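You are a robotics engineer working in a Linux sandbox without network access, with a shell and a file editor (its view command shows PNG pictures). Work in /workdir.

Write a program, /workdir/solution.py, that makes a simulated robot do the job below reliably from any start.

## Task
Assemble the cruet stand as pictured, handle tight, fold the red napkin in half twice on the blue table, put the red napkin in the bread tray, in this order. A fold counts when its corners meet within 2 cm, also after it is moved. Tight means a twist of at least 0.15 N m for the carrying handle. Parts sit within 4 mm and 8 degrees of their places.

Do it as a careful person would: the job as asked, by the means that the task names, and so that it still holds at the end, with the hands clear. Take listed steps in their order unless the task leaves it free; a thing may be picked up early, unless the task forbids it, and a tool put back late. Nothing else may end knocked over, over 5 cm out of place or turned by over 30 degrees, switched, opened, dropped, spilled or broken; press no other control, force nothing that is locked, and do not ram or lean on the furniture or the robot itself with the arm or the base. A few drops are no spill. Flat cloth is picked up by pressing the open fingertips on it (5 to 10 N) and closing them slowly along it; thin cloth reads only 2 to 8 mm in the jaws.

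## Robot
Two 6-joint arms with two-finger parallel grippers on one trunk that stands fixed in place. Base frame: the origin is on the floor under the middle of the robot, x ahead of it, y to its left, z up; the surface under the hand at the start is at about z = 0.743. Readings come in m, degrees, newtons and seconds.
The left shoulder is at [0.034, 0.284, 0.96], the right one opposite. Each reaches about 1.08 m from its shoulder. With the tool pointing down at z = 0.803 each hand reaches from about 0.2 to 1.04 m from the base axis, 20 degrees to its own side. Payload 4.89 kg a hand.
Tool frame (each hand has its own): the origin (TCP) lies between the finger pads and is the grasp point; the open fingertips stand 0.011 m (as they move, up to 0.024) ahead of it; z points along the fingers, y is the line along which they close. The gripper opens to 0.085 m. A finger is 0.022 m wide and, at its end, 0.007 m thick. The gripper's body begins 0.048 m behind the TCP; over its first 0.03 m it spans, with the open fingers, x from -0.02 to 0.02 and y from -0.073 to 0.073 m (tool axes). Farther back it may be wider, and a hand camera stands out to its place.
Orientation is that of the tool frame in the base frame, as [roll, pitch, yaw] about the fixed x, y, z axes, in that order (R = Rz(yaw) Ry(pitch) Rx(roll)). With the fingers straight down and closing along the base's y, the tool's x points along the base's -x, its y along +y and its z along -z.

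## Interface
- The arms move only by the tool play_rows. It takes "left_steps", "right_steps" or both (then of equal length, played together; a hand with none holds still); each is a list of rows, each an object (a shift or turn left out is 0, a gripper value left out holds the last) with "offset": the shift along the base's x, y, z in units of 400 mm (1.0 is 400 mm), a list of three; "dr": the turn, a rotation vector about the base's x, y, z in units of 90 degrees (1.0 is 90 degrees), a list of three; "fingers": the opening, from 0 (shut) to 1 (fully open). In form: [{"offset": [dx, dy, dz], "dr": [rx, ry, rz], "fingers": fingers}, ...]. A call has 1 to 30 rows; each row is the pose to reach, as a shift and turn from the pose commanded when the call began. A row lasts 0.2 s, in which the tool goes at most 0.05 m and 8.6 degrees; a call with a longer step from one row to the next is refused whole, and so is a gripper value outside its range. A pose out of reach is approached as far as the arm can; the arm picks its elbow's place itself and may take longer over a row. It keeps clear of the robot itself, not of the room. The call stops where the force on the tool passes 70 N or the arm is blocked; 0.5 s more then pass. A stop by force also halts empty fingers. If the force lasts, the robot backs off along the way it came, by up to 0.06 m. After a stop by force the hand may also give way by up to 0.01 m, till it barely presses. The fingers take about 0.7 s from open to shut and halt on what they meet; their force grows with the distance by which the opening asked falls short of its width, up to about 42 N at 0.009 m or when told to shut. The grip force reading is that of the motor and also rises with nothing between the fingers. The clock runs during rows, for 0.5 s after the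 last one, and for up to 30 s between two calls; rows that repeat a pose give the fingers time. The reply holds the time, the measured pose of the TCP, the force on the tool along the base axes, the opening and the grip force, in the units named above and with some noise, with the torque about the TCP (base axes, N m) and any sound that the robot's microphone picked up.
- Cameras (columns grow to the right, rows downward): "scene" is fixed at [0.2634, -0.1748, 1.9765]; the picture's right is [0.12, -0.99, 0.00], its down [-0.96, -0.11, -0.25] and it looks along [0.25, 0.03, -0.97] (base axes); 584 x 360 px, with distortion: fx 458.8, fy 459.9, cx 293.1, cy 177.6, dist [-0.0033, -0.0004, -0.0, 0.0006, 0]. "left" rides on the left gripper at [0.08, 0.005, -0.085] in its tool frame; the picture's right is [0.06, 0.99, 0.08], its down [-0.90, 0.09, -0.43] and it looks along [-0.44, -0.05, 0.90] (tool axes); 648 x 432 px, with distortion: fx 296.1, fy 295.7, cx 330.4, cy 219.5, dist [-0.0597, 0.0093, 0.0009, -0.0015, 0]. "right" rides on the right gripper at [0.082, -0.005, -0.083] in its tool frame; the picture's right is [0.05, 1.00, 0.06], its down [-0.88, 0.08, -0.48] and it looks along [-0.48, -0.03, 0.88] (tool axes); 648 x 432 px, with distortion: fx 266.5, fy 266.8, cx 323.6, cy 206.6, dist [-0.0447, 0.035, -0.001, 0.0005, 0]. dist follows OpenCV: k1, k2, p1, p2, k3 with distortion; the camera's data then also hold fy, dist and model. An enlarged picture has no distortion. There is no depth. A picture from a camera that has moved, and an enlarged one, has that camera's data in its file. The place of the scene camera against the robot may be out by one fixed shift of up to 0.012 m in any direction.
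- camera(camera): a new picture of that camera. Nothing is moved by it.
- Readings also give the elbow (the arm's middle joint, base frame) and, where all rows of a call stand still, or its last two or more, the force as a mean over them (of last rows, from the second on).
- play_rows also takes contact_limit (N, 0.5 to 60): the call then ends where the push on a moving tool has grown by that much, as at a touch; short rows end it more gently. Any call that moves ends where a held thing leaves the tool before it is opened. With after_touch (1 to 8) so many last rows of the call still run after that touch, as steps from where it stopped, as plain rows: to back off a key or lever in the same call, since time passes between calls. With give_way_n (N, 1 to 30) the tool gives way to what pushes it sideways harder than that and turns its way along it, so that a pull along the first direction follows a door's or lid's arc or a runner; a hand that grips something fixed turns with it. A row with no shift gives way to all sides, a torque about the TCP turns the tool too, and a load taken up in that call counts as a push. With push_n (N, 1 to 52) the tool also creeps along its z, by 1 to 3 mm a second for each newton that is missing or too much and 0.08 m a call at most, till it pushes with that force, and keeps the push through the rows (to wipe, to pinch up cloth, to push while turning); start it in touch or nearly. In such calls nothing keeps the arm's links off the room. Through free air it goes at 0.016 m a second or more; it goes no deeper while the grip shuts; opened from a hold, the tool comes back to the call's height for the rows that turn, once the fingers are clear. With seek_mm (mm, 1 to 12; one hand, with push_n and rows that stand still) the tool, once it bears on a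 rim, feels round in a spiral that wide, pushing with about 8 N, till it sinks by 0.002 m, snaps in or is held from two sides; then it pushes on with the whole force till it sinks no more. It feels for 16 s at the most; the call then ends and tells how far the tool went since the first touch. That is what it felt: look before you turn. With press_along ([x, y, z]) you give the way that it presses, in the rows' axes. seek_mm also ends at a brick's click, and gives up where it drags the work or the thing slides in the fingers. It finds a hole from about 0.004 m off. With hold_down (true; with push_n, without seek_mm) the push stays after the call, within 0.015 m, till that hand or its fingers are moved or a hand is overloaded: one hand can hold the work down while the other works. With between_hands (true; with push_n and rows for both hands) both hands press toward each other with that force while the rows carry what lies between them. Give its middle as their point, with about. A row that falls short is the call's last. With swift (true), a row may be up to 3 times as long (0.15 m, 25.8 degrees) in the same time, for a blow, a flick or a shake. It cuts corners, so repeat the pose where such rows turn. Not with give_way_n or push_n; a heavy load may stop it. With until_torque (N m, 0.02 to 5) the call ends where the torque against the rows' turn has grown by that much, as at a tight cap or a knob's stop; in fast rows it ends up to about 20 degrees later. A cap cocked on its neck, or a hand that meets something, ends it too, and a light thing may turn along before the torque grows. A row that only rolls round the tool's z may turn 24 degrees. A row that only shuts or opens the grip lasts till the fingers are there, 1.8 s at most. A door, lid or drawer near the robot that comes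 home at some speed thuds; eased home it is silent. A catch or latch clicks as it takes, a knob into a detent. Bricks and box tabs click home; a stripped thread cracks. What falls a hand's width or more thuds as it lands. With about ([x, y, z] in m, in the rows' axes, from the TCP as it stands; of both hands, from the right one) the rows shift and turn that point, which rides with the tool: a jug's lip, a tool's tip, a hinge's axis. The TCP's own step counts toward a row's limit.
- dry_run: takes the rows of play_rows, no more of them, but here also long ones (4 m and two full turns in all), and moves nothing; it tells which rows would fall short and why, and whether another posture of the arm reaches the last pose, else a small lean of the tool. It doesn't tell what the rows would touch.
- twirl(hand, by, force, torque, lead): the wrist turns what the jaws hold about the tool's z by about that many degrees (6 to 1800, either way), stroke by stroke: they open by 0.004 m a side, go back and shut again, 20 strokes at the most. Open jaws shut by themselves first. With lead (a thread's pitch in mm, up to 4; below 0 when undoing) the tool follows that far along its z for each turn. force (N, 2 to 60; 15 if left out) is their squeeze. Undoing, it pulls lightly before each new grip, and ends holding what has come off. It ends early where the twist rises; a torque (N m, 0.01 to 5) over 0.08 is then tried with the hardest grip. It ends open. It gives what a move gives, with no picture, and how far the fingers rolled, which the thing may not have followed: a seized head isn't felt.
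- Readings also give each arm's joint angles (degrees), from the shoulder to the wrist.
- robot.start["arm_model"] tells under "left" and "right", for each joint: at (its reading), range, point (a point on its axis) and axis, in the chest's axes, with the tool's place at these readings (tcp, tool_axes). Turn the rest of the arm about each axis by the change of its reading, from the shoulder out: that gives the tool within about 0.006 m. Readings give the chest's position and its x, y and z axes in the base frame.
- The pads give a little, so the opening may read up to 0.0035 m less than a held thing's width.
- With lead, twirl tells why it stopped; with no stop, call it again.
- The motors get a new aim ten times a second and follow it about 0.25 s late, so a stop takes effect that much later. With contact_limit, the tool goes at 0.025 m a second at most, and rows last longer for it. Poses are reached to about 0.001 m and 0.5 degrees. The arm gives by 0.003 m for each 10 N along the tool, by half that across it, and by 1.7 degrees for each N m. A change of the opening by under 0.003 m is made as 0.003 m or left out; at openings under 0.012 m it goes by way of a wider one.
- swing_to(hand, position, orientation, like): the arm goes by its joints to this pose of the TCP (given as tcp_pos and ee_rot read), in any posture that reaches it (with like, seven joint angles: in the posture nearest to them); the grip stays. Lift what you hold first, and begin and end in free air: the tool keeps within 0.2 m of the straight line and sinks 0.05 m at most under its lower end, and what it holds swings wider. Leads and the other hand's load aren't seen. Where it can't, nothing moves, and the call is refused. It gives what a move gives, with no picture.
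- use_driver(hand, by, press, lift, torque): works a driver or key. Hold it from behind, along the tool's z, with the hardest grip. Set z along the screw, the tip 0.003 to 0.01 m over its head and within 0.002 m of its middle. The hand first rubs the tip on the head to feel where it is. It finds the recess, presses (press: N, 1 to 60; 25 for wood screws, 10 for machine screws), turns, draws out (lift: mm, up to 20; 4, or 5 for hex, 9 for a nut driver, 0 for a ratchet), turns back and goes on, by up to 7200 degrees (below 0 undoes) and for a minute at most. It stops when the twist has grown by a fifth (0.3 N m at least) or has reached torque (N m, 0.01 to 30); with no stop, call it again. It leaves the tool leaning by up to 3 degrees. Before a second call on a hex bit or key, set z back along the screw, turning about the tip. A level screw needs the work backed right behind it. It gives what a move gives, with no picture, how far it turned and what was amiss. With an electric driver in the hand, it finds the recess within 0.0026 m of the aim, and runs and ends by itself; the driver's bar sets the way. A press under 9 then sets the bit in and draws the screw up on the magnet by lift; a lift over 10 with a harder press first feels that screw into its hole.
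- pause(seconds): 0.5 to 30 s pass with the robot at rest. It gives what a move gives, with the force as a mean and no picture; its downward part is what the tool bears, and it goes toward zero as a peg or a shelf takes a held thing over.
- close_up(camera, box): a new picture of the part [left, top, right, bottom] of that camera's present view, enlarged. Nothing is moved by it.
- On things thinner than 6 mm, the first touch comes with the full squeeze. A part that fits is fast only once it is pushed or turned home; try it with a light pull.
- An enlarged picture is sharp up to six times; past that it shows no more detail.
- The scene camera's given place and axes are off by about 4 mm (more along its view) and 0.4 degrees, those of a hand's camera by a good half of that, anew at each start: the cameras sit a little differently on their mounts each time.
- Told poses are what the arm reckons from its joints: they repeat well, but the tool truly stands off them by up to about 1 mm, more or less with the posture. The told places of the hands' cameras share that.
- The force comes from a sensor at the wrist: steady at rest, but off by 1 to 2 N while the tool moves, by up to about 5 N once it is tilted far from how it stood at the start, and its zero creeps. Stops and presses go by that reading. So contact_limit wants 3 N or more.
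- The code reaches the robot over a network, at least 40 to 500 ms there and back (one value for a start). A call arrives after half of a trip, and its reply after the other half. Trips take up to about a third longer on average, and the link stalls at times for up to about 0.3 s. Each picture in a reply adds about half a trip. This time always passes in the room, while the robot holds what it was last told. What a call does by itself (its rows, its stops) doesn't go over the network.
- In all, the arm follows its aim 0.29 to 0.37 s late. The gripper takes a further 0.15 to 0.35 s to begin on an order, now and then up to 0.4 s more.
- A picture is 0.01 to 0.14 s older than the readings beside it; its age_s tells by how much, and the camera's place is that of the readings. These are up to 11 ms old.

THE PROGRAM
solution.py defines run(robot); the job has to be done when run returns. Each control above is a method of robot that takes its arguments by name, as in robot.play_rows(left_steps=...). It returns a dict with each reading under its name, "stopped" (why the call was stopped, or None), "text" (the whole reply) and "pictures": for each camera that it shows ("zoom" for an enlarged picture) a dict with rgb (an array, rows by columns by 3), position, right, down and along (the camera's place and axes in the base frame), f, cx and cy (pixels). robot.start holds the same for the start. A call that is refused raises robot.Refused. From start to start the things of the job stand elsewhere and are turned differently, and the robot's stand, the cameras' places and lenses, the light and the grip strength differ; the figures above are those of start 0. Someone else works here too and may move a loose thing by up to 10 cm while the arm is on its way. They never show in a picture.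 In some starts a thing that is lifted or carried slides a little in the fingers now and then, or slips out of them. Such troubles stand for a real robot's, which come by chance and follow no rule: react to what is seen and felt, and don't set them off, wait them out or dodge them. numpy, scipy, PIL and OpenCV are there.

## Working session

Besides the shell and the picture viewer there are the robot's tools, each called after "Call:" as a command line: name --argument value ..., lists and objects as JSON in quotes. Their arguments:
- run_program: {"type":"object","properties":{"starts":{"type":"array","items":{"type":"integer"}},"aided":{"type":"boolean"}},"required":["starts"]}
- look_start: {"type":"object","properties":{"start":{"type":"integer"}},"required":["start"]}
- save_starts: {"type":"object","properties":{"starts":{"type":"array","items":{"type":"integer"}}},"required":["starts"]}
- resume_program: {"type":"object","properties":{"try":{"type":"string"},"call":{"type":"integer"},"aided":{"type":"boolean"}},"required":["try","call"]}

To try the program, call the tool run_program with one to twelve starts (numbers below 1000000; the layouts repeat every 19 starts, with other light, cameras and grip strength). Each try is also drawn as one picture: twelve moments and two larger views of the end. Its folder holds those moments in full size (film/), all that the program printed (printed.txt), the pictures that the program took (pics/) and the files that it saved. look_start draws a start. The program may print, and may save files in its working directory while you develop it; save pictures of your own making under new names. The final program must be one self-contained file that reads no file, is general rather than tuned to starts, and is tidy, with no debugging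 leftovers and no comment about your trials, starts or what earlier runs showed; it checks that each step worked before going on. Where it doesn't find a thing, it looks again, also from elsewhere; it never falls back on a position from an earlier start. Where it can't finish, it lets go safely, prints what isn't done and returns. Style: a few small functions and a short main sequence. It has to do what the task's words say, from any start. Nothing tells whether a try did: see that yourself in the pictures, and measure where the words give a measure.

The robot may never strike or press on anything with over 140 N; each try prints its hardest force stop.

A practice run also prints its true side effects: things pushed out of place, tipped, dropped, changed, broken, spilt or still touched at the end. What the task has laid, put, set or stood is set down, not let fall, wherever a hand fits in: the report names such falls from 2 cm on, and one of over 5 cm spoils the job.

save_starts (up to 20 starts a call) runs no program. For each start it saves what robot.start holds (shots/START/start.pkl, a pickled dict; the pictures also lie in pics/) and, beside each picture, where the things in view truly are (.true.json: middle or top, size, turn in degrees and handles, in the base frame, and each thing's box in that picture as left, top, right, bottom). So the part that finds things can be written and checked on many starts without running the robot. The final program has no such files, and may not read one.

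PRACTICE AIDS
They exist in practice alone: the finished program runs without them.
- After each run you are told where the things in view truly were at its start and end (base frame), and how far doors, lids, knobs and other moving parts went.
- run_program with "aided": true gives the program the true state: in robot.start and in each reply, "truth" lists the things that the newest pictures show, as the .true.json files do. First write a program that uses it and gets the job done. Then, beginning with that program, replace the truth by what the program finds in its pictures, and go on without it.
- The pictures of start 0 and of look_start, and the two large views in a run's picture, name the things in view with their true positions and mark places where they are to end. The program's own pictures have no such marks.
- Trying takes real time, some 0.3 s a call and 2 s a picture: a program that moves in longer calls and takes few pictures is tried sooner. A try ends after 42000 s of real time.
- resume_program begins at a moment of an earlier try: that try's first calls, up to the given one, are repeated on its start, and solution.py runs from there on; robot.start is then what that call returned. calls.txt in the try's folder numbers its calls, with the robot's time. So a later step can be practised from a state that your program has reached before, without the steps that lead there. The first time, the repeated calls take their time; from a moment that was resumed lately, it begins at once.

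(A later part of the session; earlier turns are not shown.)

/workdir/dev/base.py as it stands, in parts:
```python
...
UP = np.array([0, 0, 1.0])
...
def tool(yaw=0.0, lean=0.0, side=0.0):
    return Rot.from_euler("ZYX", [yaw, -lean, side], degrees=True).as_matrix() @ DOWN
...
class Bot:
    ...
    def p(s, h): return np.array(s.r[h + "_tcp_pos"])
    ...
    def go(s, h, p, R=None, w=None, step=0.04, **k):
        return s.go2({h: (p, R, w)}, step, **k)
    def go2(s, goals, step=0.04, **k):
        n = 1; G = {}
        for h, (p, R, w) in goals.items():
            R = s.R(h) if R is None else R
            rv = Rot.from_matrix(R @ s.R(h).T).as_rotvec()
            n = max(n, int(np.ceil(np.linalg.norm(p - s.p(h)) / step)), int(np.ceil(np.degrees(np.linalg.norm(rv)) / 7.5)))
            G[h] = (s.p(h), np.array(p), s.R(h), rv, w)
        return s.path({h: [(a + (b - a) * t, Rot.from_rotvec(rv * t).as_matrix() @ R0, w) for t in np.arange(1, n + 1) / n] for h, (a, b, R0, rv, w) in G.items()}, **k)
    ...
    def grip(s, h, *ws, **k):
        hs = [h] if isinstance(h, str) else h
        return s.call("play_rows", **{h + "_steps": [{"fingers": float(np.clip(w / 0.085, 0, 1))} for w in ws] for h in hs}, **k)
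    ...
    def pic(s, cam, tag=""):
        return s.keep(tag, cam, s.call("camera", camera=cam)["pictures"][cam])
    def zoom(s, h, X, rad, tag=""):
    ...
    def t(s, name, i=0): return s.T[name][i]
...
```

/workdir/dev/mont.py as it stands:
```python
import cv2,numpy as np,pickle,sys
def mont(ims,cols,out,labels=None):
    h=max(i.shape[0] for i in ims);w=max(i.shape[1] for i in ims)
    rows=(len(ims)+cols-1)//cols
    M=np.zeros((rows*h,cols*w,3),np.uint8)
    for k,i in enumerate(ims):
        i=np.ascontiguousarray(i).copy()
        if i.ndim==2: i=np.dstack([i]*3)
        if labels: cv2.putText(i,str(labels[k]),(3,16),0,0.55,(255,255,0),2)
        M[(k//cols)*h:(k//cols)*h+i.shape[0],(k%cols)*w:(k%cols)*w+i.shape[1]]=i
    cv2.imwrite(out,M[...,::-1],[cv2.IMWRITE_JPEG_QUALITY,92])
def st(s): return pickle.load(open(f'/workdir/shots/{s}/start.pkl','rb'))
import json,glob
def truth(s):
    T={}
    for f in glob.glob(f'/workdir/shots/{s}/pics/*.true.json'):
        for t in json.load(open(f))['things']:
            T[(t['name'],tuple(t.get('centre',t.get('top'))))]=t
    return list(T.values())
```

View /workdir/v/a.jpg

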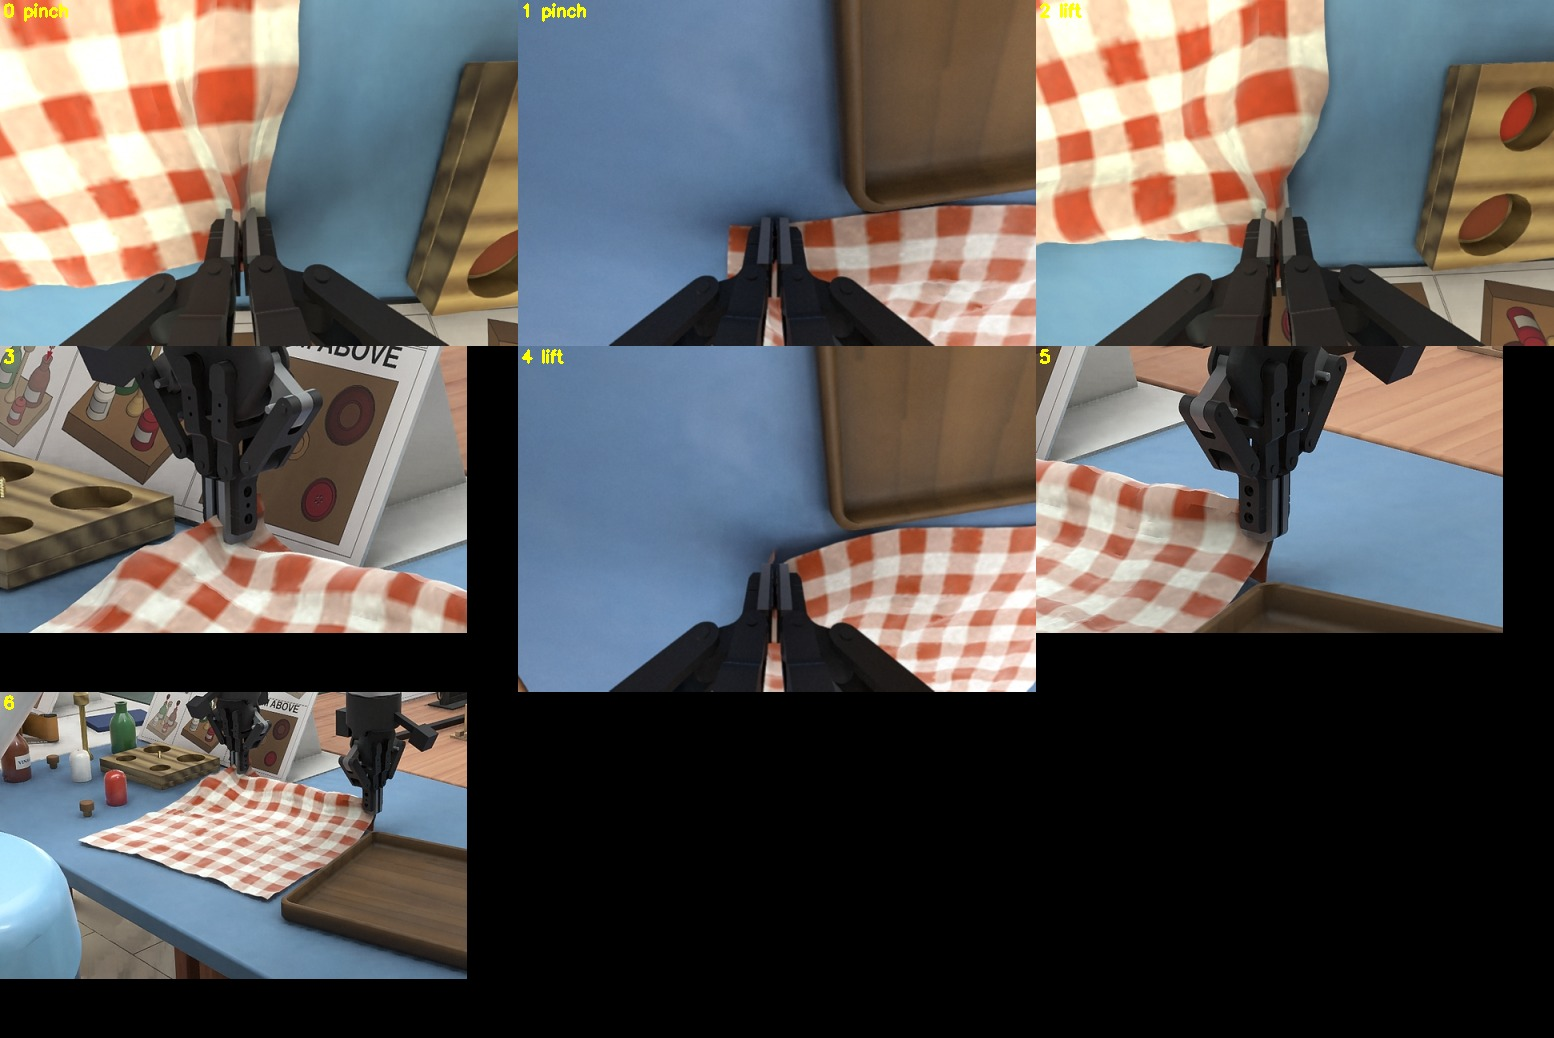

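```bash
cd /workdir; cat > dev/cloth.py <<'E'
def corners(b): return np.array(b.t("red napkin")["own_corners"])
def cs(b,tag): print(tag,"t",b.r["t"],(corners(b)*1000).astype(int).tolist(),"w",b.w("left"),b.w("right"),b.r["left_finger_force"],b.r["right_finger_force"],(b.r["stopped"] or "")[:60])
def unit(v): v=np.array([v[0],v[1],0.]); return v/np.linalg.norm(v)
def head(v): return np.degrees(np.arctan2(v[1],v[0]))
def pinch(b,P,R,w,z0,push=7):
    b.go2({h:(np.r_[P[h][:2],z0+0.029],R[h],w) for h in P})
    b.grip(list(P),w,w,w,w,w,*np.arange(w-0.008,0.012,-0.008),0,push_n=push)
E
cat > dev/e3.py <<'E'
def main(b):
    z0=b.t("blue table")["top"][2]; C=corners(b); C[:,2]=z0
    var={0.599:0,0.632:1}.get(b.t("red napkin")["centre"][0],2)
    w,ins=[(0.04,0.012),(0.05,0.005),(0.026,0.018)][var]
    A,B,Cc,D=C
    v=unit(A-B); u=np.cross(v,UP)
    P={"left":A+ins*u-0.022*v,"right":B+ins*u+0.022*v}
    R={"left":tool(head(u)-90),"right":tool(head(u)+90)}
    b.go2({h:(P[h]+[0,0,0.2],R[h],w) for h in P})
    pinch(b,P,R,w,z0); cs(b,"pinched")
    b.pic("right","pinch")
    b.go2({h:(P[h]+[0,0,0.18]+0.04*u,R[h],None) for h in P},step=0.02); cs(b,"lifted")
    b.pic("right","lift"); b.zoom("scene",C.mean(0)+[-0.08,0,0.05],0.2)
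    A,B,Cc,D=corners(b)
    v=unit(D-Cc); u=np.cross(v,UP); mid=(D+Cc)/2; span=np.linalg.norm(P["left"]-P["right"])
    Q={"left":mid+v*span/2-0.025*u,"right":mid-v*span/2-0.025*u}
    path={}
    for h in P:
        a=b.p(h); q=np.r_[Q[h][:2],z0+0.035]
        path[h]=[(np.r_[a[:2]+(q-a)[:2]*np.sin(t),q[2]+(a-q)[2]*np.cos(t)]*0.5+0.5*(a+(q-a)*t/(np.pi/2)),R[h],None) for t in np.linspace(0,np.pi/2,13)[1:]]
    b.path(path); cs(b,"laid")
    b.pic("right","laid"); b.zoom("scene",C.mean(0)+[-0.08,0,0.02],0.15)
    b.grip(list(P),0.04)
    b.go2({h:(b.p(h)+[0,0,0.2],R[h],None) for h in P},step=0.03); cs(b,"left")
    b.pic("right","done"); b.zoom("scene",C.mean(0)+[-0.08,0,0.02],0.15)
E
cat > dev/shown.py <<'E'
import sys;sys.path.insert(0,'/workdir/dev')
from mont import *
ds=sorted(glob.glob('/workdir/runs/*'))[-int(sys.argv[1]):]
cols=int(sys.argv[2]); sc=float(sys.argv[3]); sel=eval(sys.argv[4]) if len(sys.argv)>4 else None
ims=[];lab=[]
for d in ds:
    L=pickle.load(open(glob.glob(d+'/**/log.pkl',recursive=True)[0],'rb'))
    for i,l in enumerate(L):
        if sel is None or i in sel or i-len(L) in sel or l['tag'] in sel:
            ims.append(cv2.resize(l['pic']['rgb'],None,fx=sc,fy=sc,interpolation=cv2.INTER_AREA)); lab.append('%s %d %s'%(d.split('/')[-1],i,l['tag']))
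mont(ims,cols,'/workdir/v/a.jpg',lab)
E
cat dev/base.py dev/cloth.py dev/e3.py > solution.py
```

```text
(no output)
```

Call:
run_program --starts '[2,5,9]' --aided true

```text
start 2: the program ran to its end; ended at 22 s after 14 calls; force stops 0; side effects: none; picture: runs/008_start2/film.png
truly, at the start (base frame, m): cruet stand middle [0.687, 0.37, 0.769], turned -83.0 degrees; oil cruet middle [0.705, 0.52, 0.798], turned 128.0 degrees; vinegar cruet middle [0.489, 0.51, 0.798], turned 34.0 degrees; salt pot middle [0.565, 0.426, 0.776], turned -132.0 degrees; paprika pot middle [0.548, 0.283, 0.776], turned 109.0 degrees; cork stopper middle [0.488, 0.265, 0.761], turned 48.0 degrees; cork stopper middle [0.562, 0.523, 0.761], turned 104.0 degrees; carrying handle middle [0.631, 0.531, 0.814], turned -127.0 degrees; red napkin middle [0.599, 0.043, 0.75], its own corners [[0.414, 0.189, 0.75], [0.454, -0.131, 0.75], [0.775, -0.097, 0.75], [0.735, 0.223, 0.75]], 100% lying open; blue table top [0.686, 0.08, 0.749], turned -87.0 degrees; bread tray inside top [0.628, -0.26, 0.754], turned -73.0 degrees; bread tray middle [0.628, -0.26, 0.762], turned -73.0 degrees
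truly, at the end (base frame, m): cruet stand middle [0.687, 0.37, 0.769], turned -83.0 degrees; oil cruet middle [0.705, 0.52, 0.798], turned 128.0 degrees; vinegar cruet middle [0.489, 0.51, 0.798], turned 34.0 degrees; salt pot middle [0.565, 0.426, 0.776], turned -132.0 degrees; paprika pot middle [0.548, 0.283, 0.776], turned 109.0 degrees; cork stopper middle [0.488, 0.265, 0.761], turned 48.0 degrees; cork stopper middle [0.562, 0.523, 0.761], turned 104.0 degrees; carrying handle middle [0.631, 0.531, 0.814], turned -127.0 degrees; red napkin middle [0.615, 0.046, 0.751], its own corners [[0.657, 0.211, 0.768], [0.707, -0.098, 0.765], [0.704, -0.104, 0.75], [0.662, 0.217, 0.75]], 51% lying open; blue table top [0.686, 0.08, 0.749], turned -87.0 degrees; bread tray inside top [0.628, -0.26, 0.754], turned -73.0 degrees; bread tray middle [0.628, -0.26, 0.762], turned -73.0 degrees; cruet leaflet middle [0.873, 0.37, 0.881], turned -87.0 degrees
pinched t 10.2 [[427, 188, 750], [467, -126, 750], [757, -95, 750], [712, 225, 750]] w 0.002 0.002 36.4 35.4 
lifted t 12.8 [[464, 194, 902], [504, -122, 901], [704, -104, 750], [663, 217, 750]] w 0.002 0.002 36.0 35.7 
laid t 16.5 [[640, 211, 761], [679, -104, 760], [704, -104, 750], [663, 217, 750]] w 0.002 0.002 35.6 36.2 
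left t 21.5 [[657, 211, 768], [707, -98, 765], [704, -104, 750], [662, 217, 750]] w 0.04 0.04 0.0 0.2

start 5: the program ran to its end; ended at 22 s after 14 calls; force stops 0; side effects: none; picture: runs/008_start5/film.png
truly, at the start (base frame, m): cruet stand middle [0.75, 0.205, 0.767], turned -96.0 degrees; oil cruet middle [0.78, 0.426, 0.794], turned -137.0 degrees; vinegar cruet middle [0.63, 0.343, 0.794], turned 48.0 degrees; salt pot middle [0.553, 0.254, 0.774], turned -87.0 degrees; paprika pot middle [0.619, 0.266, 0.774], turned 90.0 degrees; cork stopper middle [0.628, 0.167, 0.76], turned 133.0 degrees; cork stopper middle [0.554, 0.151, 0.76], turned 64.0 degrees; carrying handle middle [0.73, 0.335, 0.808], turned -51.0 degrees; red napkin middle [0.632, -0.091, 0.75], its own corners [[0.447, 0.056, 0.75], [0.486, -0.265, 0.75], [0.808, -0.232, 0.75], [0.768, 0.089, 0.75]], 100% lying open; blue table top [0.746, -0.065, 0.749], turned -89.0 degrees; bread tray inside top [0.589, -0.397, 0.754], turned -87.0 degrees; bread tray middle [0.589, -0.397, 0.762], turned -87.0 degrees; red tape gun middle [0.617, 0.566, 0.778], turned 42.0 degrees
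truly, at the end (base frame, m): cruet stand middle [0.75, 0.205, 0.767], turned -96.0 degrees; oil cruet middle [0.78, 0.426, 0.794], turned -137.0 degrees; vinegar cruet middle [0.63, 0.343, 0.794], turned 48.0 degrees; salt pot middle [0.553, 0.254, 0.774], turned -87.0 degrees; paprika pot middle [0.619, 0.266, 0.774], turned 90.0 degrees; cork stopper middle [0.628, 0.167, 0.76], turned 133.0 degrees; cork stopper middle [0.554, 0.151, 0.76], turned 64.0 degrees; carrying handle middle [0.73, 0.335, 0.808], turned -51.0 degrees; red napkin middle [0.637, -0.094, 0.751], its own corners [[0.666, 0.066, 0.752], [0.685, -0.245, 0.757], [0.724, -0.244, 0.75], [0.688, 0.078, 0.75]], 49% lying open; blue table top [0.746, -0.065, 0.749], turned -89.0 degrees; bread tray inside top [0.589, -0.397, 0.754], turned -87.0 degrees; bread tray middle [0.589, -0.397, 0.762], turned -87.0 degrees; cruet leaflet middle [0.943, 0.2, 0.881], turned -87.0 degrees
pinched t 10.3 [[454, 53, 751], [491, -260, 754], [778, -232, 750], [735, 88, 750]] w 0.0016 0.0016 25.8 38.7 
lifted t 13.0 [[492, 59, 902], [529, -257, 906], [724, -243, 750], [687, 78, 750]] w 0.0016 0.0016 25.6 38.3 
laid t 16.8 [[664, 72, 759], [699, -242, 763], [724, -243, 750], [687, 78, 750]] w 0.0016 0.0016 26.3 38.6 
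left t 21.3 [[666, 66, 752], [685, -245, 757], [724, -244, 750], [688, 78, 750]] w 0.0398 0.0406 0.0 0.1

start 9: the program ran to its end; ended at 22 s after 14 calls; force stops 0; side effects: none; picture: runs/008_start9/film.png
truly, at the start (base frame, m): cruet stand middle [0.83, 0.075, 0.75], turned -95.0 degrees; oil cruet middle [0.664, 0.243, 0.777], turned -141.0 degrees; vinegar cruet middle [0.879, 0.33, 0.777], turned 54.0 degrees; salt pot middle [0.653, 0.345, 0.757], turned 57.0 degrees; paprika pot middle [0.633, 0.146, 0.757], turned 168.0 degrees; cork stopper middle [0.581, 0.061, 0.743], turned 173.0 degrees; cork stopper middle [0.627, 0.057, 0.743], turned -141.0 degrees; carrying handle middle [0.785, 0.281, 0.791], turned -88.0 degrees; red napkin middle [0.743, -0.179, 0.732], its own corners [[0.583, -0.005, 0.733], [0.571, -0.328, 0.733], [0.894, -0.346, 0.733], [0.906, -0.023, 0.733]], 100% lying open; blue table top [0.825, -0.15, 0.732], turned -93.0 degrees; bread tray inside top [0.755, -0.467, 0.737], turned -94.0 degrees; red tape gun middle [0.779, 0.474, 0.761], turned -4.0 degrees; bread tray middle [0.755, -0.467, 0.745], turned -94.0 degrees
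truly, at the end (base frame, m): cruet stand middle [0.83, 0.075, 0.75], turned -95.0 degrees; oil cruet middle [0.664, 0.243, 0.777], turned -141.0 degrees; vinegar cruet middle [0.879, 0.33, 0.777], turned 54.0 degrees; salt pot middle [0.653, 0.345, 0.757], turned 57.0 degrees; paprika pot middle [0.633, 0.146, 0.757], turned 168.0 degrees; cork stopper middle [0.581, 0.061, 0.743], turned 173.0 degrees; cork stopper middle [0.627, 0.057, 0.743], turned -141.0 degrees; carrying handle middle [0.785, 0.281, 0.791], turned -88.0 degrees; red napkin middle [0.735, -0.175, 0.732], its own corners [[0.58, -0.013, 0.733], [0.569, -0.325, 0.733], [0.884, -0.341, 0.733], [0.894, -0.017, 0.733]], 100% lying open; blue table top [0.825, -0.15, 0.732], turned -93.0 degrees; bread tray inside top [0.755, -0.467, 0.737], turned -94.0 degrees; cruet leaflet middle [1.022, 0.003, 0.855], turned -94.0 degrees; bread tray middle [0.755, -0.467, 0.745], turned -94.0 degrees
pinched t 12.9 [[600, -8, 732], [573, -325, 733], [884, -341, 733], [894, -17, 733]] w 0.0 0.0 1.9 1.9 
lifted t 14.7 [[580, -13, 733], [569, -325, 733], [884, -341, 733], [894, -17, 733]] w 0.0 0.0 0.1 1.2 stopped in row 3 (right hand): the held thing left the tool;
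laid t 18.7 [[580, -13, 733], [569, -325, 733], [884, -341, 733], [894, -17, 733]] w 0.0 0.0 0.1 1.4 
left t 22.0 [[580, -13, 733], [569, -325, 733], [884, -341, 733], [894, -17, 733]] w 0.04 0.04 0.0 0.0
```

```bash
cd /workdir; python3 dev/shown.py 3 4 0.65 "[1,2,4,6]"
```

```text
(no output)
```

View /workdir/v/a.jpg

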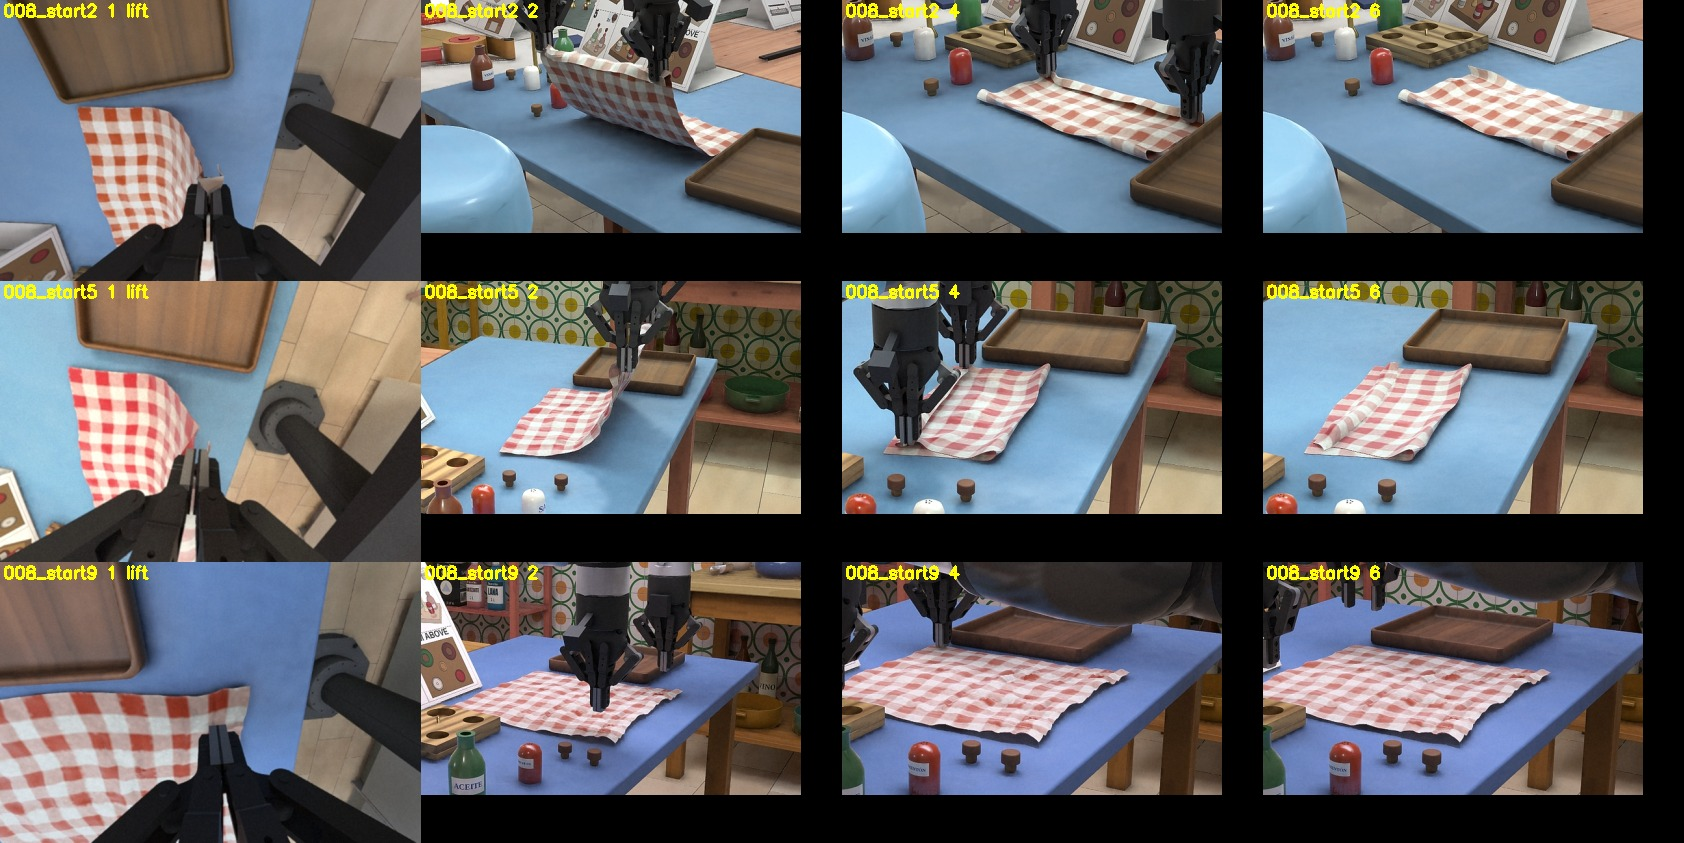

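```bash
cd /workdir; rm -rf runs/008_start9; python3 dev/shown.py 2 3 0.9 "[3,5,6]"
```

```text
(no output)
```

View /workdir/v/a.jpg

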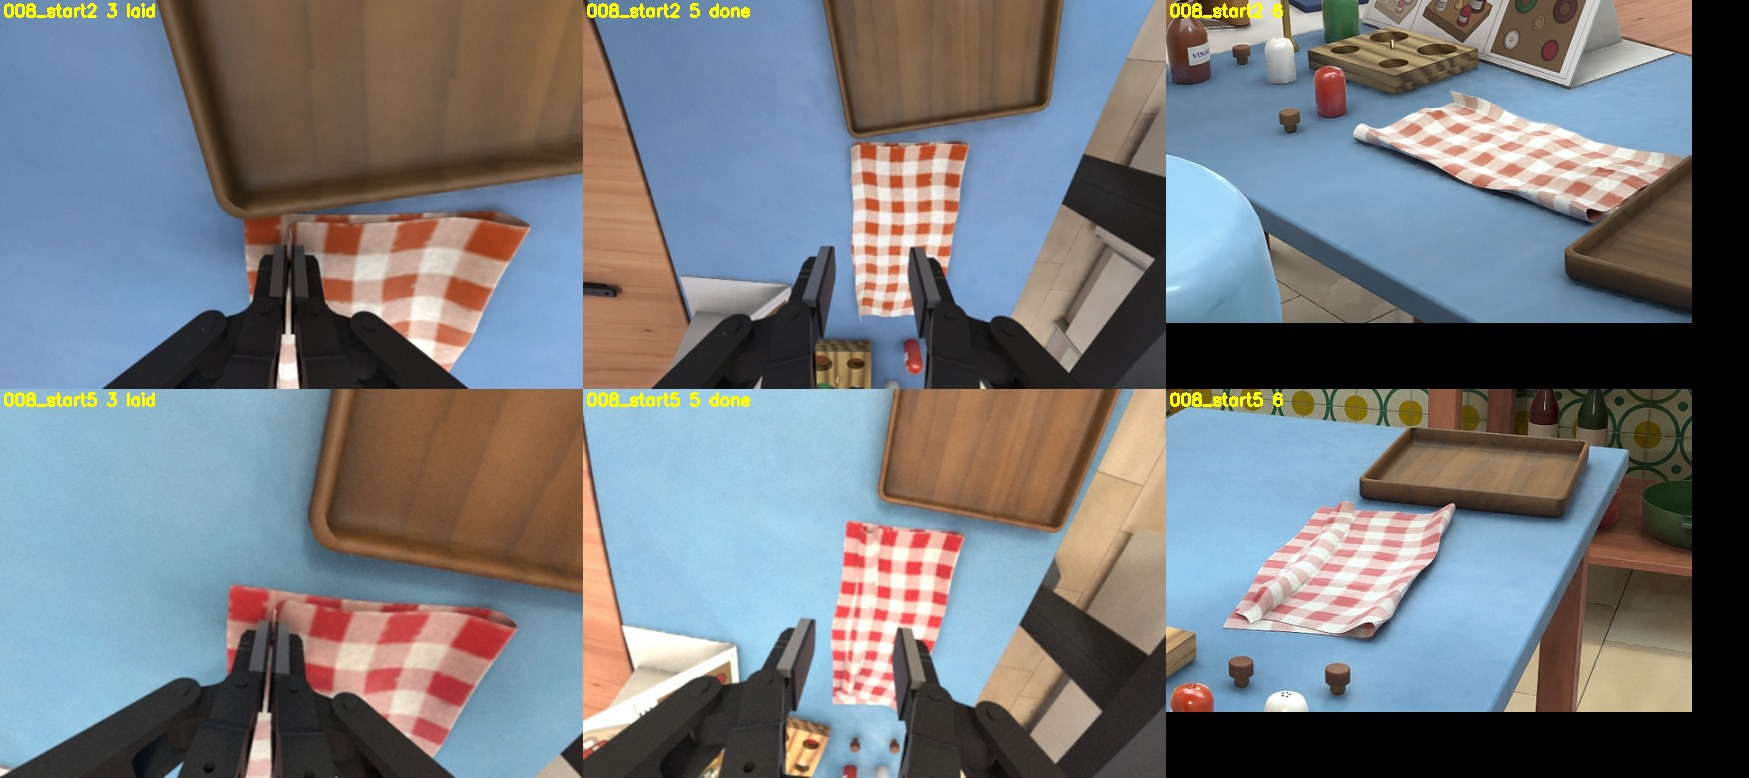

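```bash
cd /workdir; cat >> dev/cloth.py <<'E'
def gaps(b):
    C=corners(b); d=np.linalg.norm(C[:,None]-C[None],axis=2)*1000
    return "AD %.0f BC %.0f AB %.0f CD %.0f AC %.0f BD %.0f"%(d[0,3],d[1,2],d[0,1],d[2,3],d[0,2],d[1,3])
E
cat > dev/e3.py <<'E'
def main(b):
    z0=b.t("blue table")["top"][2]; C=corners(b); C[:,2]=z0
    w=0.04
    A,B,Cc,D=C
    v=unit(A-B+D-Cc); u=np.cross(v,UP)
    P={"left":(A+D)/2-0.035*v,"right":(B+Cc)/2+0.035*v}
    R={"left":tool(head(u)+90),"right":tool(head(u)+90)}
    b.go2({h:(P[h]+[0,0,0.2],R[h],w) for h in P})
    pinch(b,P,R,w,z0); cs(b,"pinched")
    b.go2({h:(P[h]+[0,0,0.2]+0.04*u,R[h],None) for h in P},step=0.02); cs(b,"lifted")
    b.zoom("scene",C.mean(0)+[0,0,0.08],0.16)
    b.path({h:[(P[h]+(0.04-0.2*t)*u+[0,0,0.2-0.165*t],R[h],None) for t in np.linspace(0,1,15)[1:]] for h in P}); cs(b,"laid")
    b.grip(list(P),0.04)
    b.go2({h:(b.p(h)+[0,0,0.2],R[h],None) for h in P},step=0.03); cs(b,"left"); print(gaps(b))
    b.zoom("scene",C.mean(0)+[-0.08,0,0.02],0.12)
    C=corners(b); C[:,2]=z0; A,B,Cc,D=C
    v=unit(A-B+D-Cc); u=np.cross(v,UP)
    P={"right":C.mean(0)-0.075*u}; R={"right":tool(head(u))}
    b.go2({"left":(np.array([0.45,0.4,z0+0.3]),tool(0),None),"right":(P["right"]+[0,0,0.15],R["right"],w)})
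    pinch(b,P,R,w,z0); cs(b,"pinched")
    b.go2({h:(P[h]+[0,0,0.21]+0.08*v,R[h],None) for h in P},step=0.02); cs(b,"lifted")
    b.zoom("scene",b.p("right")-[0,0,0.1],0.12)
    b.path({h:[(P[h]+(0.08-0.21*t)*v+[0,0,0.21-0.175*t],R[h],None) for t in np.linspace(0,1,15)[1:]] for h in P}); cs(b,"laid")
    b.grip(list(P),0.04)
    b.go2({h:(b.p(h)+[0.04,0.05,0.2],R[h],0.085) for h in P},step=0.03); cs(b,"left"); print(gaps(b))
    b.zoom("scene",b.t("red napkin")["centre"],0.1); b.zoom("right",b.t("red napkin")["centre"],0.11)
E
cat dev/base.py dev/cloth.py dev/e3.py > solution.py
```

```text
(no output)
```

Call:
run_program --starts '[2,5]' --aided true

```text
start 2: the program ran to its end; ended at 40 s after 19 calls; force stops 0; side effects: none; picture: runs/009_start2/film.png
truly, at the start (base frame, m): cruet stand middle [0.687, 0.37, 0.769], turned -83.0 degrees; oil cruet middle [0.705, 0.52, 0.798], turned 128.0 degrees; vinegar cruet middle [0.489, 0.51, 0.798], turned 34.0 degrees; salt pot middle [0.565, 0.426, 0.776], turned -132.0 degrees; paprika pot middle [0.548, 0.283, 0.776], turned 109.0 degrees; cork stopper middle [0.488, 0.265, 0.761], turned 48.0 degrees; cork stopper middle [0.562, 0.523, 0.761], turned 104.0 degrees; carrying handle middle [0.631, 0.531, 0.814], turned -127.0 degrees; red napkin middle [0.599, 0.043, 0.75], its own corners [[0.414, 0.189, 0.75], [0.454, -0.131, 0.75], [0.775, -0.097, 0.75], [0.735, 0.223, 0.75]], 100% lying open; blue table top [0.686, 0.08, 0.749], turned -87.0 degrees; bread tray inside top [0.628, -0.26, 0.754], turned -73.0 degrees; bread tray middle [0.628, -0.26, 0.762], turned -73.0 degrees
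truly, at the end (base frame, m): cruet stand middle [0.687, 0.37, 0.769], turned -83.0 degrees; oil cruet middle [0.705, 0.52, 0.798], turned 128.0 degrees; vinegar cruet middle [0.489, 0.51, 0.798], turned 34.0 degrees; salt pot middle [0.565, 0.426, 0.776], turned -132.0 degrees; paprika pot middle [0.548, 0.283, 0.776], turned 109.0 degrees; cork stopper middle [0.488, 0.265, 0.761], turned 48.0 degrees; cork stopper middle [0.562, 0.523, 0.761], turned 104.0 degrees; carrying handle middle [0.631, 0.531, 0.814], turned -127.0 degrees; red napkin middle [0.479, -0.008, 0.762], its own corners [[0.452, 0.117, 0.751], [0.478, -0.007, 0.75], [0.502, 0.069, 0.75], [0.471, 0.077, 0.752]], 24% lying open; blue table top [0.686, 0.08, 0.749], turned -87.0 degrees; bread tray inside top [0.628, -0.26, 0.754], turned -73.0 degrees; bread tray middle [0.628, -0.26, 0.762], turned -73.0 degrees
pinched t 10.0 [[434, 193, 750], [475, -129, 750], [757, -99, 750], [712, 222, 750]] w 0.002 0.002 35.2 35.7 
lifted t 12.6 [[602, 215, 779], [655, -104, 776], [656, -109, 776], [623, 206, 782]] w 0.002 0.002 35.6 36.6 
laid t 16.4 [[532, 212, 750], [596, -105, 750], [600, -114, 751], [544, 205, 750]] w 0.002 0.002 35.8 35.6 
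left t 20.2 [[532, 213, 750], [595, -105, 750], [600, -113, 750], [544, 205, 750]] w 0.04 0.04 0.0 0.1 
AD 14 BC 9 AB 324 CD 323 AC 333 BD 314
pinched t 29.0 [[528, 206, 751], [590, -99, 750], [596, -99, 751], [549, 185, 750]] w 0.04 0.0015 0.0 32.7 
lifted t 32.2 [[405, 167, 750], [474, 22, 750], [491, 106, 750], [444, 133, 759]] w 0.04 0.0015 0.1 32.2 
laid t 36.0 [[452, 114, 751], [478, -7, 750], [501, 66, 750], [473, 71, 752]] w 0.04 0.0015 0.0 32.8 
left t 39.8 [[452, 117, 751], [478, -7, 750], [502, 69, 750], [471, 77, 752]] w 0.04 0.0853 0.0 0.0 
AD 44 BC 80 AB 127 CD 32 AC 69 BD 84

start 5: the program ran to its end; ended at 44 s after 19 calls; force stops 0; side effects: none; picture: runs/009_start5/film.png
truly, at the start (base frame, m): cruet stand middle [0.75, 0.205, 0.767], turned -96.0 degrees; oil cruet middle [0.78, 0.426, 0.794], turned -137.0 degrees; vinegar cruet middle [0.63, 0.343, 0.794], turned 48.0 degrees; salt pot middle [0.553, 0.254, 0.774], turned -87.0 degrees; paprika pot middle [0.619, 0.266, 0.774], turned 90.0 degrees; cork stopper middle [0.628, 0.167, 0.76], turned 133.0 degrees; cork stopper middle [0.554, 0.151, 0.76], turned 64.0 degrees; carrying handle middle [0.73, 0.335, 0.808], turned -51.0 degrees; red napkin middle [0.632, -0.091, 0.75], its own corners [[0.447, 0.056, 0.75], [0.486, -0.265, 0.75], [0.808, -0.232, 0.75], [0.768, 0.089, 0.75]], 100% lying open; blue table top [0.746, -0.065, 0.749], turned -89.0 degrees; bread tray inside top [0.589, -0.397, 0.754], turned -87.0 degrees; bread tray middle [0.589, -0.397, 0.762], turned -87.0 degrees; red tape gun middle [0.617, 0.566, 0.778], turned 42.0 degrees
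truly, at the end (base frame, m): cruet stand middle [0.75, 0.205, 0.767], turned -96.0 degrees; oil cruet middle [0.78, 0.426, 0.794], turned -137.0 degrees; vinegar cruet middle [0.63, 0.343, 0.794], turned 48.0 degrees; salt pot middle [0.553, 0.254, 0.774], turned -87.0 degrees; paprika pot middle [0.619, 0.266, 0.774], turned 90.0 degrees; cork stopper middle [0.628, 0.167, 0.76], turned 133.0 degrees; cork stopper middle [0.554, 0.151, 0.76], turned 64.0 degrees; carrying handle middle [0.73, 0.335, 0.808], turned -51.0 degrees; red napkin middle [0.53, -0.131, 0.759], its own corners [[0.505, 0.025, 0.75], [0.517, -0.166, 0.75], [0.607, -0.088, 0.751], [0.564, -0.064, 0.753]], 32% lying open; blue table top [0.746, -0.065, 0.749], turned -89.0 degrees; bread tray inside top [0.589, -0.397, 0.754], turned -87.0 degrees; bread tray middle [0.589, -0.397, 0.762], turned -87.0 degrees; red tape gun middle [0.617, 0.566, 0.778], turned 42.0 degrees
pinched t 13.3 [[468, 59, 750], [507, -262, 750], [788, -233, 750], [745, 88, 750]] w 0.0023 0.002 6.8 38.9 
lifted t 16.0 [[647, 82, 779], [684, -239, 775], [688, -243, 776], [659, 79, 782]] w 0.0023 0.002 6.5 38.6 
laid t 19.9 [[578, 76, 750], [627, -244, 750], [632, -249, 751], [585, 71, 750]] w 0.0027 0.002 8.1 38.7 
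left t 23.7 [[579, 77, 750], [626, -243, 750], [631, -248, 751], [586, 72, 750]] w 0.0402 0.0402 0.1 0.0 
AD 9 BC 7 AB 323 CD 323 AC 329 BD 318
pinched t 32.5 [[578, 73, 750], [623, -235, 750], [626, -228, 750], [586, 57, 750]] w 0.0402 0.0016 0.1 38.4 
lifted t 35.5 [[507, 71, 750], [507, -139, 750], [585, 13, 786], [536, 13, 775]] w 0.0402 0.0016 0.1 38.8 
laid t 39.5 [[505, 24, 750], [518, -166, 750], [606, -88, 751], [566, -66, 753]] w 0.0402 0.0016 0.0 38.7 
left t 43.6 [[505, 25, 750], [517, -166, 750], [607, -88, 751], [564, -64, 753]] w 0.0402 0.085 0.0 0.0 
AD 107 BC 119 AB 191 CD 49 AC 152 BD 112
```

```bash
cd /workdir; python3 dev/shown.py 2 5 0.6
```

```text
(no output)
```

View /workdir/v/a.jpg

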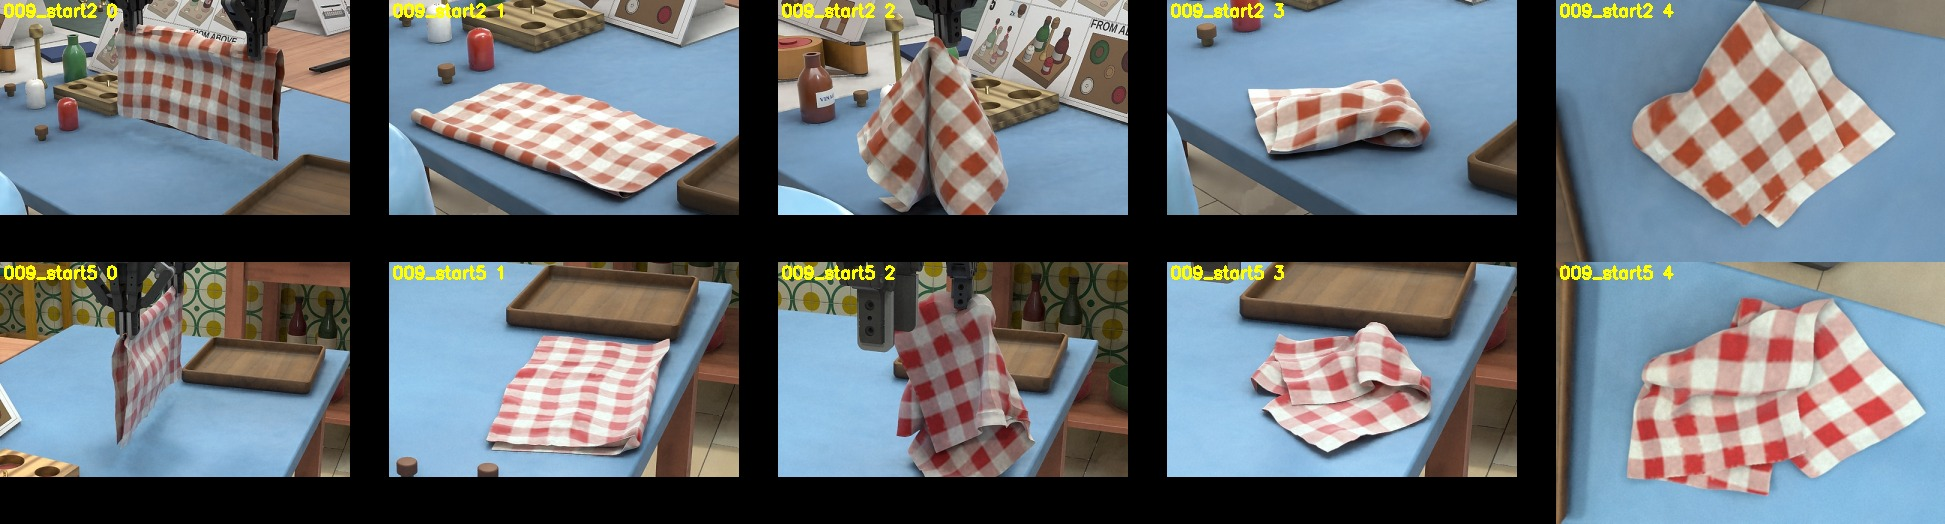

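```bash
cd /workdir; cat runs/009_start5/calls.txt | head -12 | tr '\n' ';'; cat > dev/e4.py <<'E'
def spans(b):
    A,B,C,D=corners(b); return np.array([np.linalg.norm(C-D),np.linalg.norm(A-B)])*1000
def main(b):
    b.pic("scene")
    z0=b.t("blue table")["top"][2]; h="right"
    b.go("left",np.array([0.45,0.4,z0+0.3]),tool(0))
    for off,w,push,dw in [(0.10,0.05,20,0.004),(-0.10,0.05,4,0.004),(0.0,0.07,9,0.01)]:
        C=corners(b); C[:,2]=z0; A,B,Cc,D=C
        v=unit(A-B+D-Cc); u=np.cross(v,UP)
        P=C.mean(0)-0.022*u+off*v; R=tool(head(u))
        b.go(h,P+[0,0,0.07],R,w); b.go(h,P+[0,0,0.027],R,w)
        s0=spans(b); b.grip(h,w,w,w,w,w,w,w,push_n=push)
        out=[]
        ws=np.r_[np.arange(w-dw,0.012,-dw),0]
        for part in np.array_split(ws,4):
            b.grip(h,*part,push_n=push); out.append((b.w(h),(s0-spans(b)).round(0).tolist(),b.r["right_contact_force"][2]))
        print(w,push,dw,out,b.r["t"])
        b.zoom("scene",P,0.05)
        b.go(h,P+[0,0,0.03],R); b.grip(h,0.04); b.go(h,P+[0,0,0.08],R); print("after",(s0-spans(b)).round(0))
E
cat dev/base.py dev/cloth.py dev/e4.py > solution.py
```

```text
1 3.4 s play_rows;2 5.3 s play_rows;3 13.3 s play_rows;4 16.0 s play_rows;5 16.1 s close_up;6 19.9 s play_rows;7 21.5 s play_rows;8 23.7 s play_rows;9 23.9 s close_up;10 27.4 s play_rows;11 29.0 s play_rows;12 32.5 s play_rows;
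```

Call:
resume_program --try "runs/009_start5" --call 9 --aided true

```text
start 5: the program ran to its end; ended at 90 s after 36 calls; force stops 0; side effects: none; picture: runs/010_start5/film.png
truly, at the start (base frame, m): cruet stand middle [0.75, 0.205, 0.767], turned -96.0 degrees; oil cruet middle [0.78, 0.426, 0.794], turned -137.0 degrees; vinegar cruet middle [0.63, 0.343, 0.794], turned 48.0 degrees; salt pot middle [0.553, 0.254, 0.774], turned -87.0 degrees; paprika pot middle [0.619, 0.266, 0.774], turned 90.0 degrees; cork stopper middle [0.628, 0.167, 0.76], turned 133.0 degrees; cork stopper middle [0.554, 0.151, 0.76], turned 64.0 degrees; carrying handle middle [0.73, 0.335, 0.808], turned -51.0 degrees; red napkin middle [0.632, -0.091, 0.75], its own corners [[0.447, 0.056, 0.75], [0.486, -0.265, 0.75], [0.808, -0.232, 0.75], [0.768, 0.089, 0.75]], 100% lying open; blue table top [0.746, -0.065, 0.749], turned -89.0 degrees; bread tray inside top [0.589, -0.397, 0.754], turned -87.0 degrees; bread tray middle [0.589, -0.397, 0.762], turned -87.0 degrees; red tape gun middle [0.617, 0.566, 0.778], turned 42.0 degrees
truly, at the end (base frame, m): cruet stand middle [0.75, 0.205, 0.767], turned -96.0 degrees; oil cruet middle [0.78, 0.426, 0.794], turned -137.0 degrees; vinegar cruet middle [0.63, 0.343, 0.794], turned 48.0 degrees; salt pot middle [0.553, 0.254, 0.774], turned -87.0 degrees; paprika pot middle [0.619, 0.266, 0.774], turned 90.0 degrees; cork stopper middle [0.628, 0.167, 0.76], turned 133.0 degrees; cork stopper middle [0.554, 0.151, 0.76], turned 64.0 degrees; carrying handle middle [0.73, 0.335, 0.808], turned -51.0 degrees; red napkin middle [0.552, -0.092, 0.753], its own corners [[0.61, 0.051, 0.75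], [0.652, -0.196, 0.75], [0.667, -0.186, 0.75], [0.615, 0.035, 0.75]], 46% lying open; blue table top [0.746, -0.065, 0.749], turned -89.0 degrees; bread tray inside top [0.589, -0.397, 0.754], turned -87.0 degrees; bread tray middle [0.589, -0.397, 0.762], turned -87.0 degrees; red tape gun middle [0.617, 0.566, 0.778], turned 42.0 degrees; cruet leaflet middle [0.943, 0.2, 0.881], turned -87.0 degrees
0.05 20 0.004 [(0.0347, [19.0, 19.0], 21.2), (0.0335, [19.0, 18.0], 1.8), (0.0164, [35.0, 36.0], 19.5), (0.0031, [54.0, 46.0], 20.9)] 42.0
after [57. 44.]
0.05 4 0.004 [(0.0367, [5.0, 5.0], 4.8), (0.0238, [9.0, 10.0], 4.6), (0.016, [9.0, 11.0], 5.0), (0.0047, [11.0, 16.0], 4.6)] 64.8
after [-7. -4.]
0.07 9 0.01 [(0.0484, [-3.0, -5.0], 13.2), (0.0296, [21.0, 14.0], 11.3), (0.0199, [31.0, 24.0], 10.3), (0.0027, [50.0, 37.0], 8.9)] 85.9
after [46. 33.]
```

```bash
cd /workdir; cat > dev/cloth.py <<'E'
def corners(b): return np.array(b.t("red napkin")["own_corners"])
def gaps(b):
    C=corners(b); d=np.linalg.norm(C[:,None]-C[None],axis=2)*1000
    return "AD %.0f BC %.0f AB %.0f CD %.0f AC %.0f BD %.0f"%(d[0,3],d[1,2],d[0,1],d[2,3],d[0,2],d[1,3])
def cs(b,tag): print(tag,b.r["t"],gaps(b),"w",b.w("left"),b.w("right"),b.r["left_finger_force"],b.r["right_finger_force"],(b.r["stopped"] or "")[:90])
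def unit(v): v=np.array([v[0],v[1],0.]); return v/np.linalg.norm(v)
def head(v): return np.degrees(np.arctan2(v[1],v[0]))
def pinch(b,P,R,w,z0,push=10,dw=0.0036):
    b.go2({h:(np.r_[P[h][:2],z0+0.012]-0.023*R[h][:,2],R[h],w) for h in P})
    b.grip(list(P),w,w,w,w,w,w,w,*np.arange(w-dw,0.003,-dw),0,push_n=push)
def tip(p,R): return (p-0.024*R[:,2],R,None)
E
cat > dev/e3.py <<'E'
def main(b):
    z0=b.t("blue table")["top"][2]; C=corners(b); C[:,2]=z0
    w=0.04
    A,B,Cc,D=C
    v=unit(A-B+D-Cc); u=np.cross(v,UP)
    P={"left":(A+D)/2-0.035*v,"right":(B+Cc)/2+0.035*v}
    R={"left":tool(head(u)+90),"right":tool(head(u)+90)}
    b.go2({h:(P[h]+[0,0,0.2],R[h],w) for h in P}); b.pic("right","tray")
    pinch(b,P,R,w,z0); cs(b,"pinched")
    b.go2({h:tip(P[h]+[0,0,0.17]+0.06*u,R[h]) for h in P},step=0.02); cs(b,"lifted")
    b.path({h:[tip(P[h]+(0.06-0.185*t)*u+[0,0,0.17-0.16*t],R[h]) for t in np.linspace(0,1,15)[1:]] for h in P})
    b.grip(list(P),0.04)
    b.go2({h:(b.p(h)+[0,0,0.15],R[h],None) for h in P},step=0.03); cs(b,"left")
    b.zoom("scene",C.mean(0)+[-0.08,0,0.02],0.12)
    C=corners(b); C[:,2]=z0; A,B,Cc,D=C
    v=unit(A-B+D-Cc); u=np.cross(v,UP)
    P={"left":C.mean(0)-0.025*u,"right":C.mean(0)-0.13*u}; R={"left":tool(head(u),-18),"right":tool(head(u),18)}
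    b.go2({h:(P[h]+[0,0,0.03]-0.1*R[h][:,2]+v*(0.1 if h=="left" else -0.1),R[h],w) for h in P}); cs(b,"turned")
    b.go2({h:(P[h]+[0,0,0.03]-0.04*R[h][:,2],R[h],w) for h in P})
    pinch(b,P,R,0.046,z0); cs(b,"pinched")
    b.go2({h:tip(P[h]+[0,0,0.17]+0.1*v,R[h]) for h in P},step=0.02); cs(b,"lifted")
    b.zoom("scene",b.p("right")-[0,0,0.03],0.16)
    b.path({h:[tip(P[h]+(0.1-0.185*t)*v+[0,0,0.17-0.157*t],R[h]) for t in np.linspace(0,1,15)[1:]] for h in P}); cs(b,"laid")
    b.grip(list(P),0.04)
    b.go2({h:(b.p(h)+[0,0,0.12],R[h],None) for h in P},step=0.03); cs(b,"left")
    b.go("left",np.array([0.55,0.35,z0+0.3]),tool(0))
    b.zoom("scene",b.t("red napkin")["centre"],0.1)
    K=corners(b).mean(0); Q=np.array(b.t("red napkin")["corners"]); O=Q[np.argmax(np.linalg.norm(Q-K,axis=1))]; O[2]=z0
    d=unit(K-O); P={"right":O+0.04*d}; R={"right":tool(head(d))}; h="right"
    b.go(h,P[h]+[0,0,0.08],R[h],0.05)
    pinch(b,P,R,0.05,z0); cs(b,"pinched")
    b.go2({h:tip(P[h]+[0,0,0.23]+0.08*d,R[h])},step=0.02); cs(b,"lifted")
    b.zoom("scene",b.p("right")-[0,0,0.1],0.14)
    T=b.t("bread tray inside"); c=np.array(T["top"]); a=np.radians((T["yaw"]+45)%90); d=np.array([np.cos(a),np.sin(a),0]); Rt=tool(head(d))
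    b.go2({h:tip(c+0.14*d+[0,0,0.22],Rt)},step=0.02)
    b.path({h:[tip(c+(0.14-0.21*t)*d+[0,0,0.22-0.205*t],Rt) for t in np.linspace(0,1,17)[1:]]}); cs(b,"laid")
    b.grip(h,0.04); b.go(h,b.p(h)+[0,0,0.1]); b.go(h,c+[0,0,0.2],Rt,0.085); cs(b,"end")
    b.zoom("right",c,0.14)
E
cat dev/base.py dev/cloth.py dev/e3.py > solution.py
```

```text
(no output)
```

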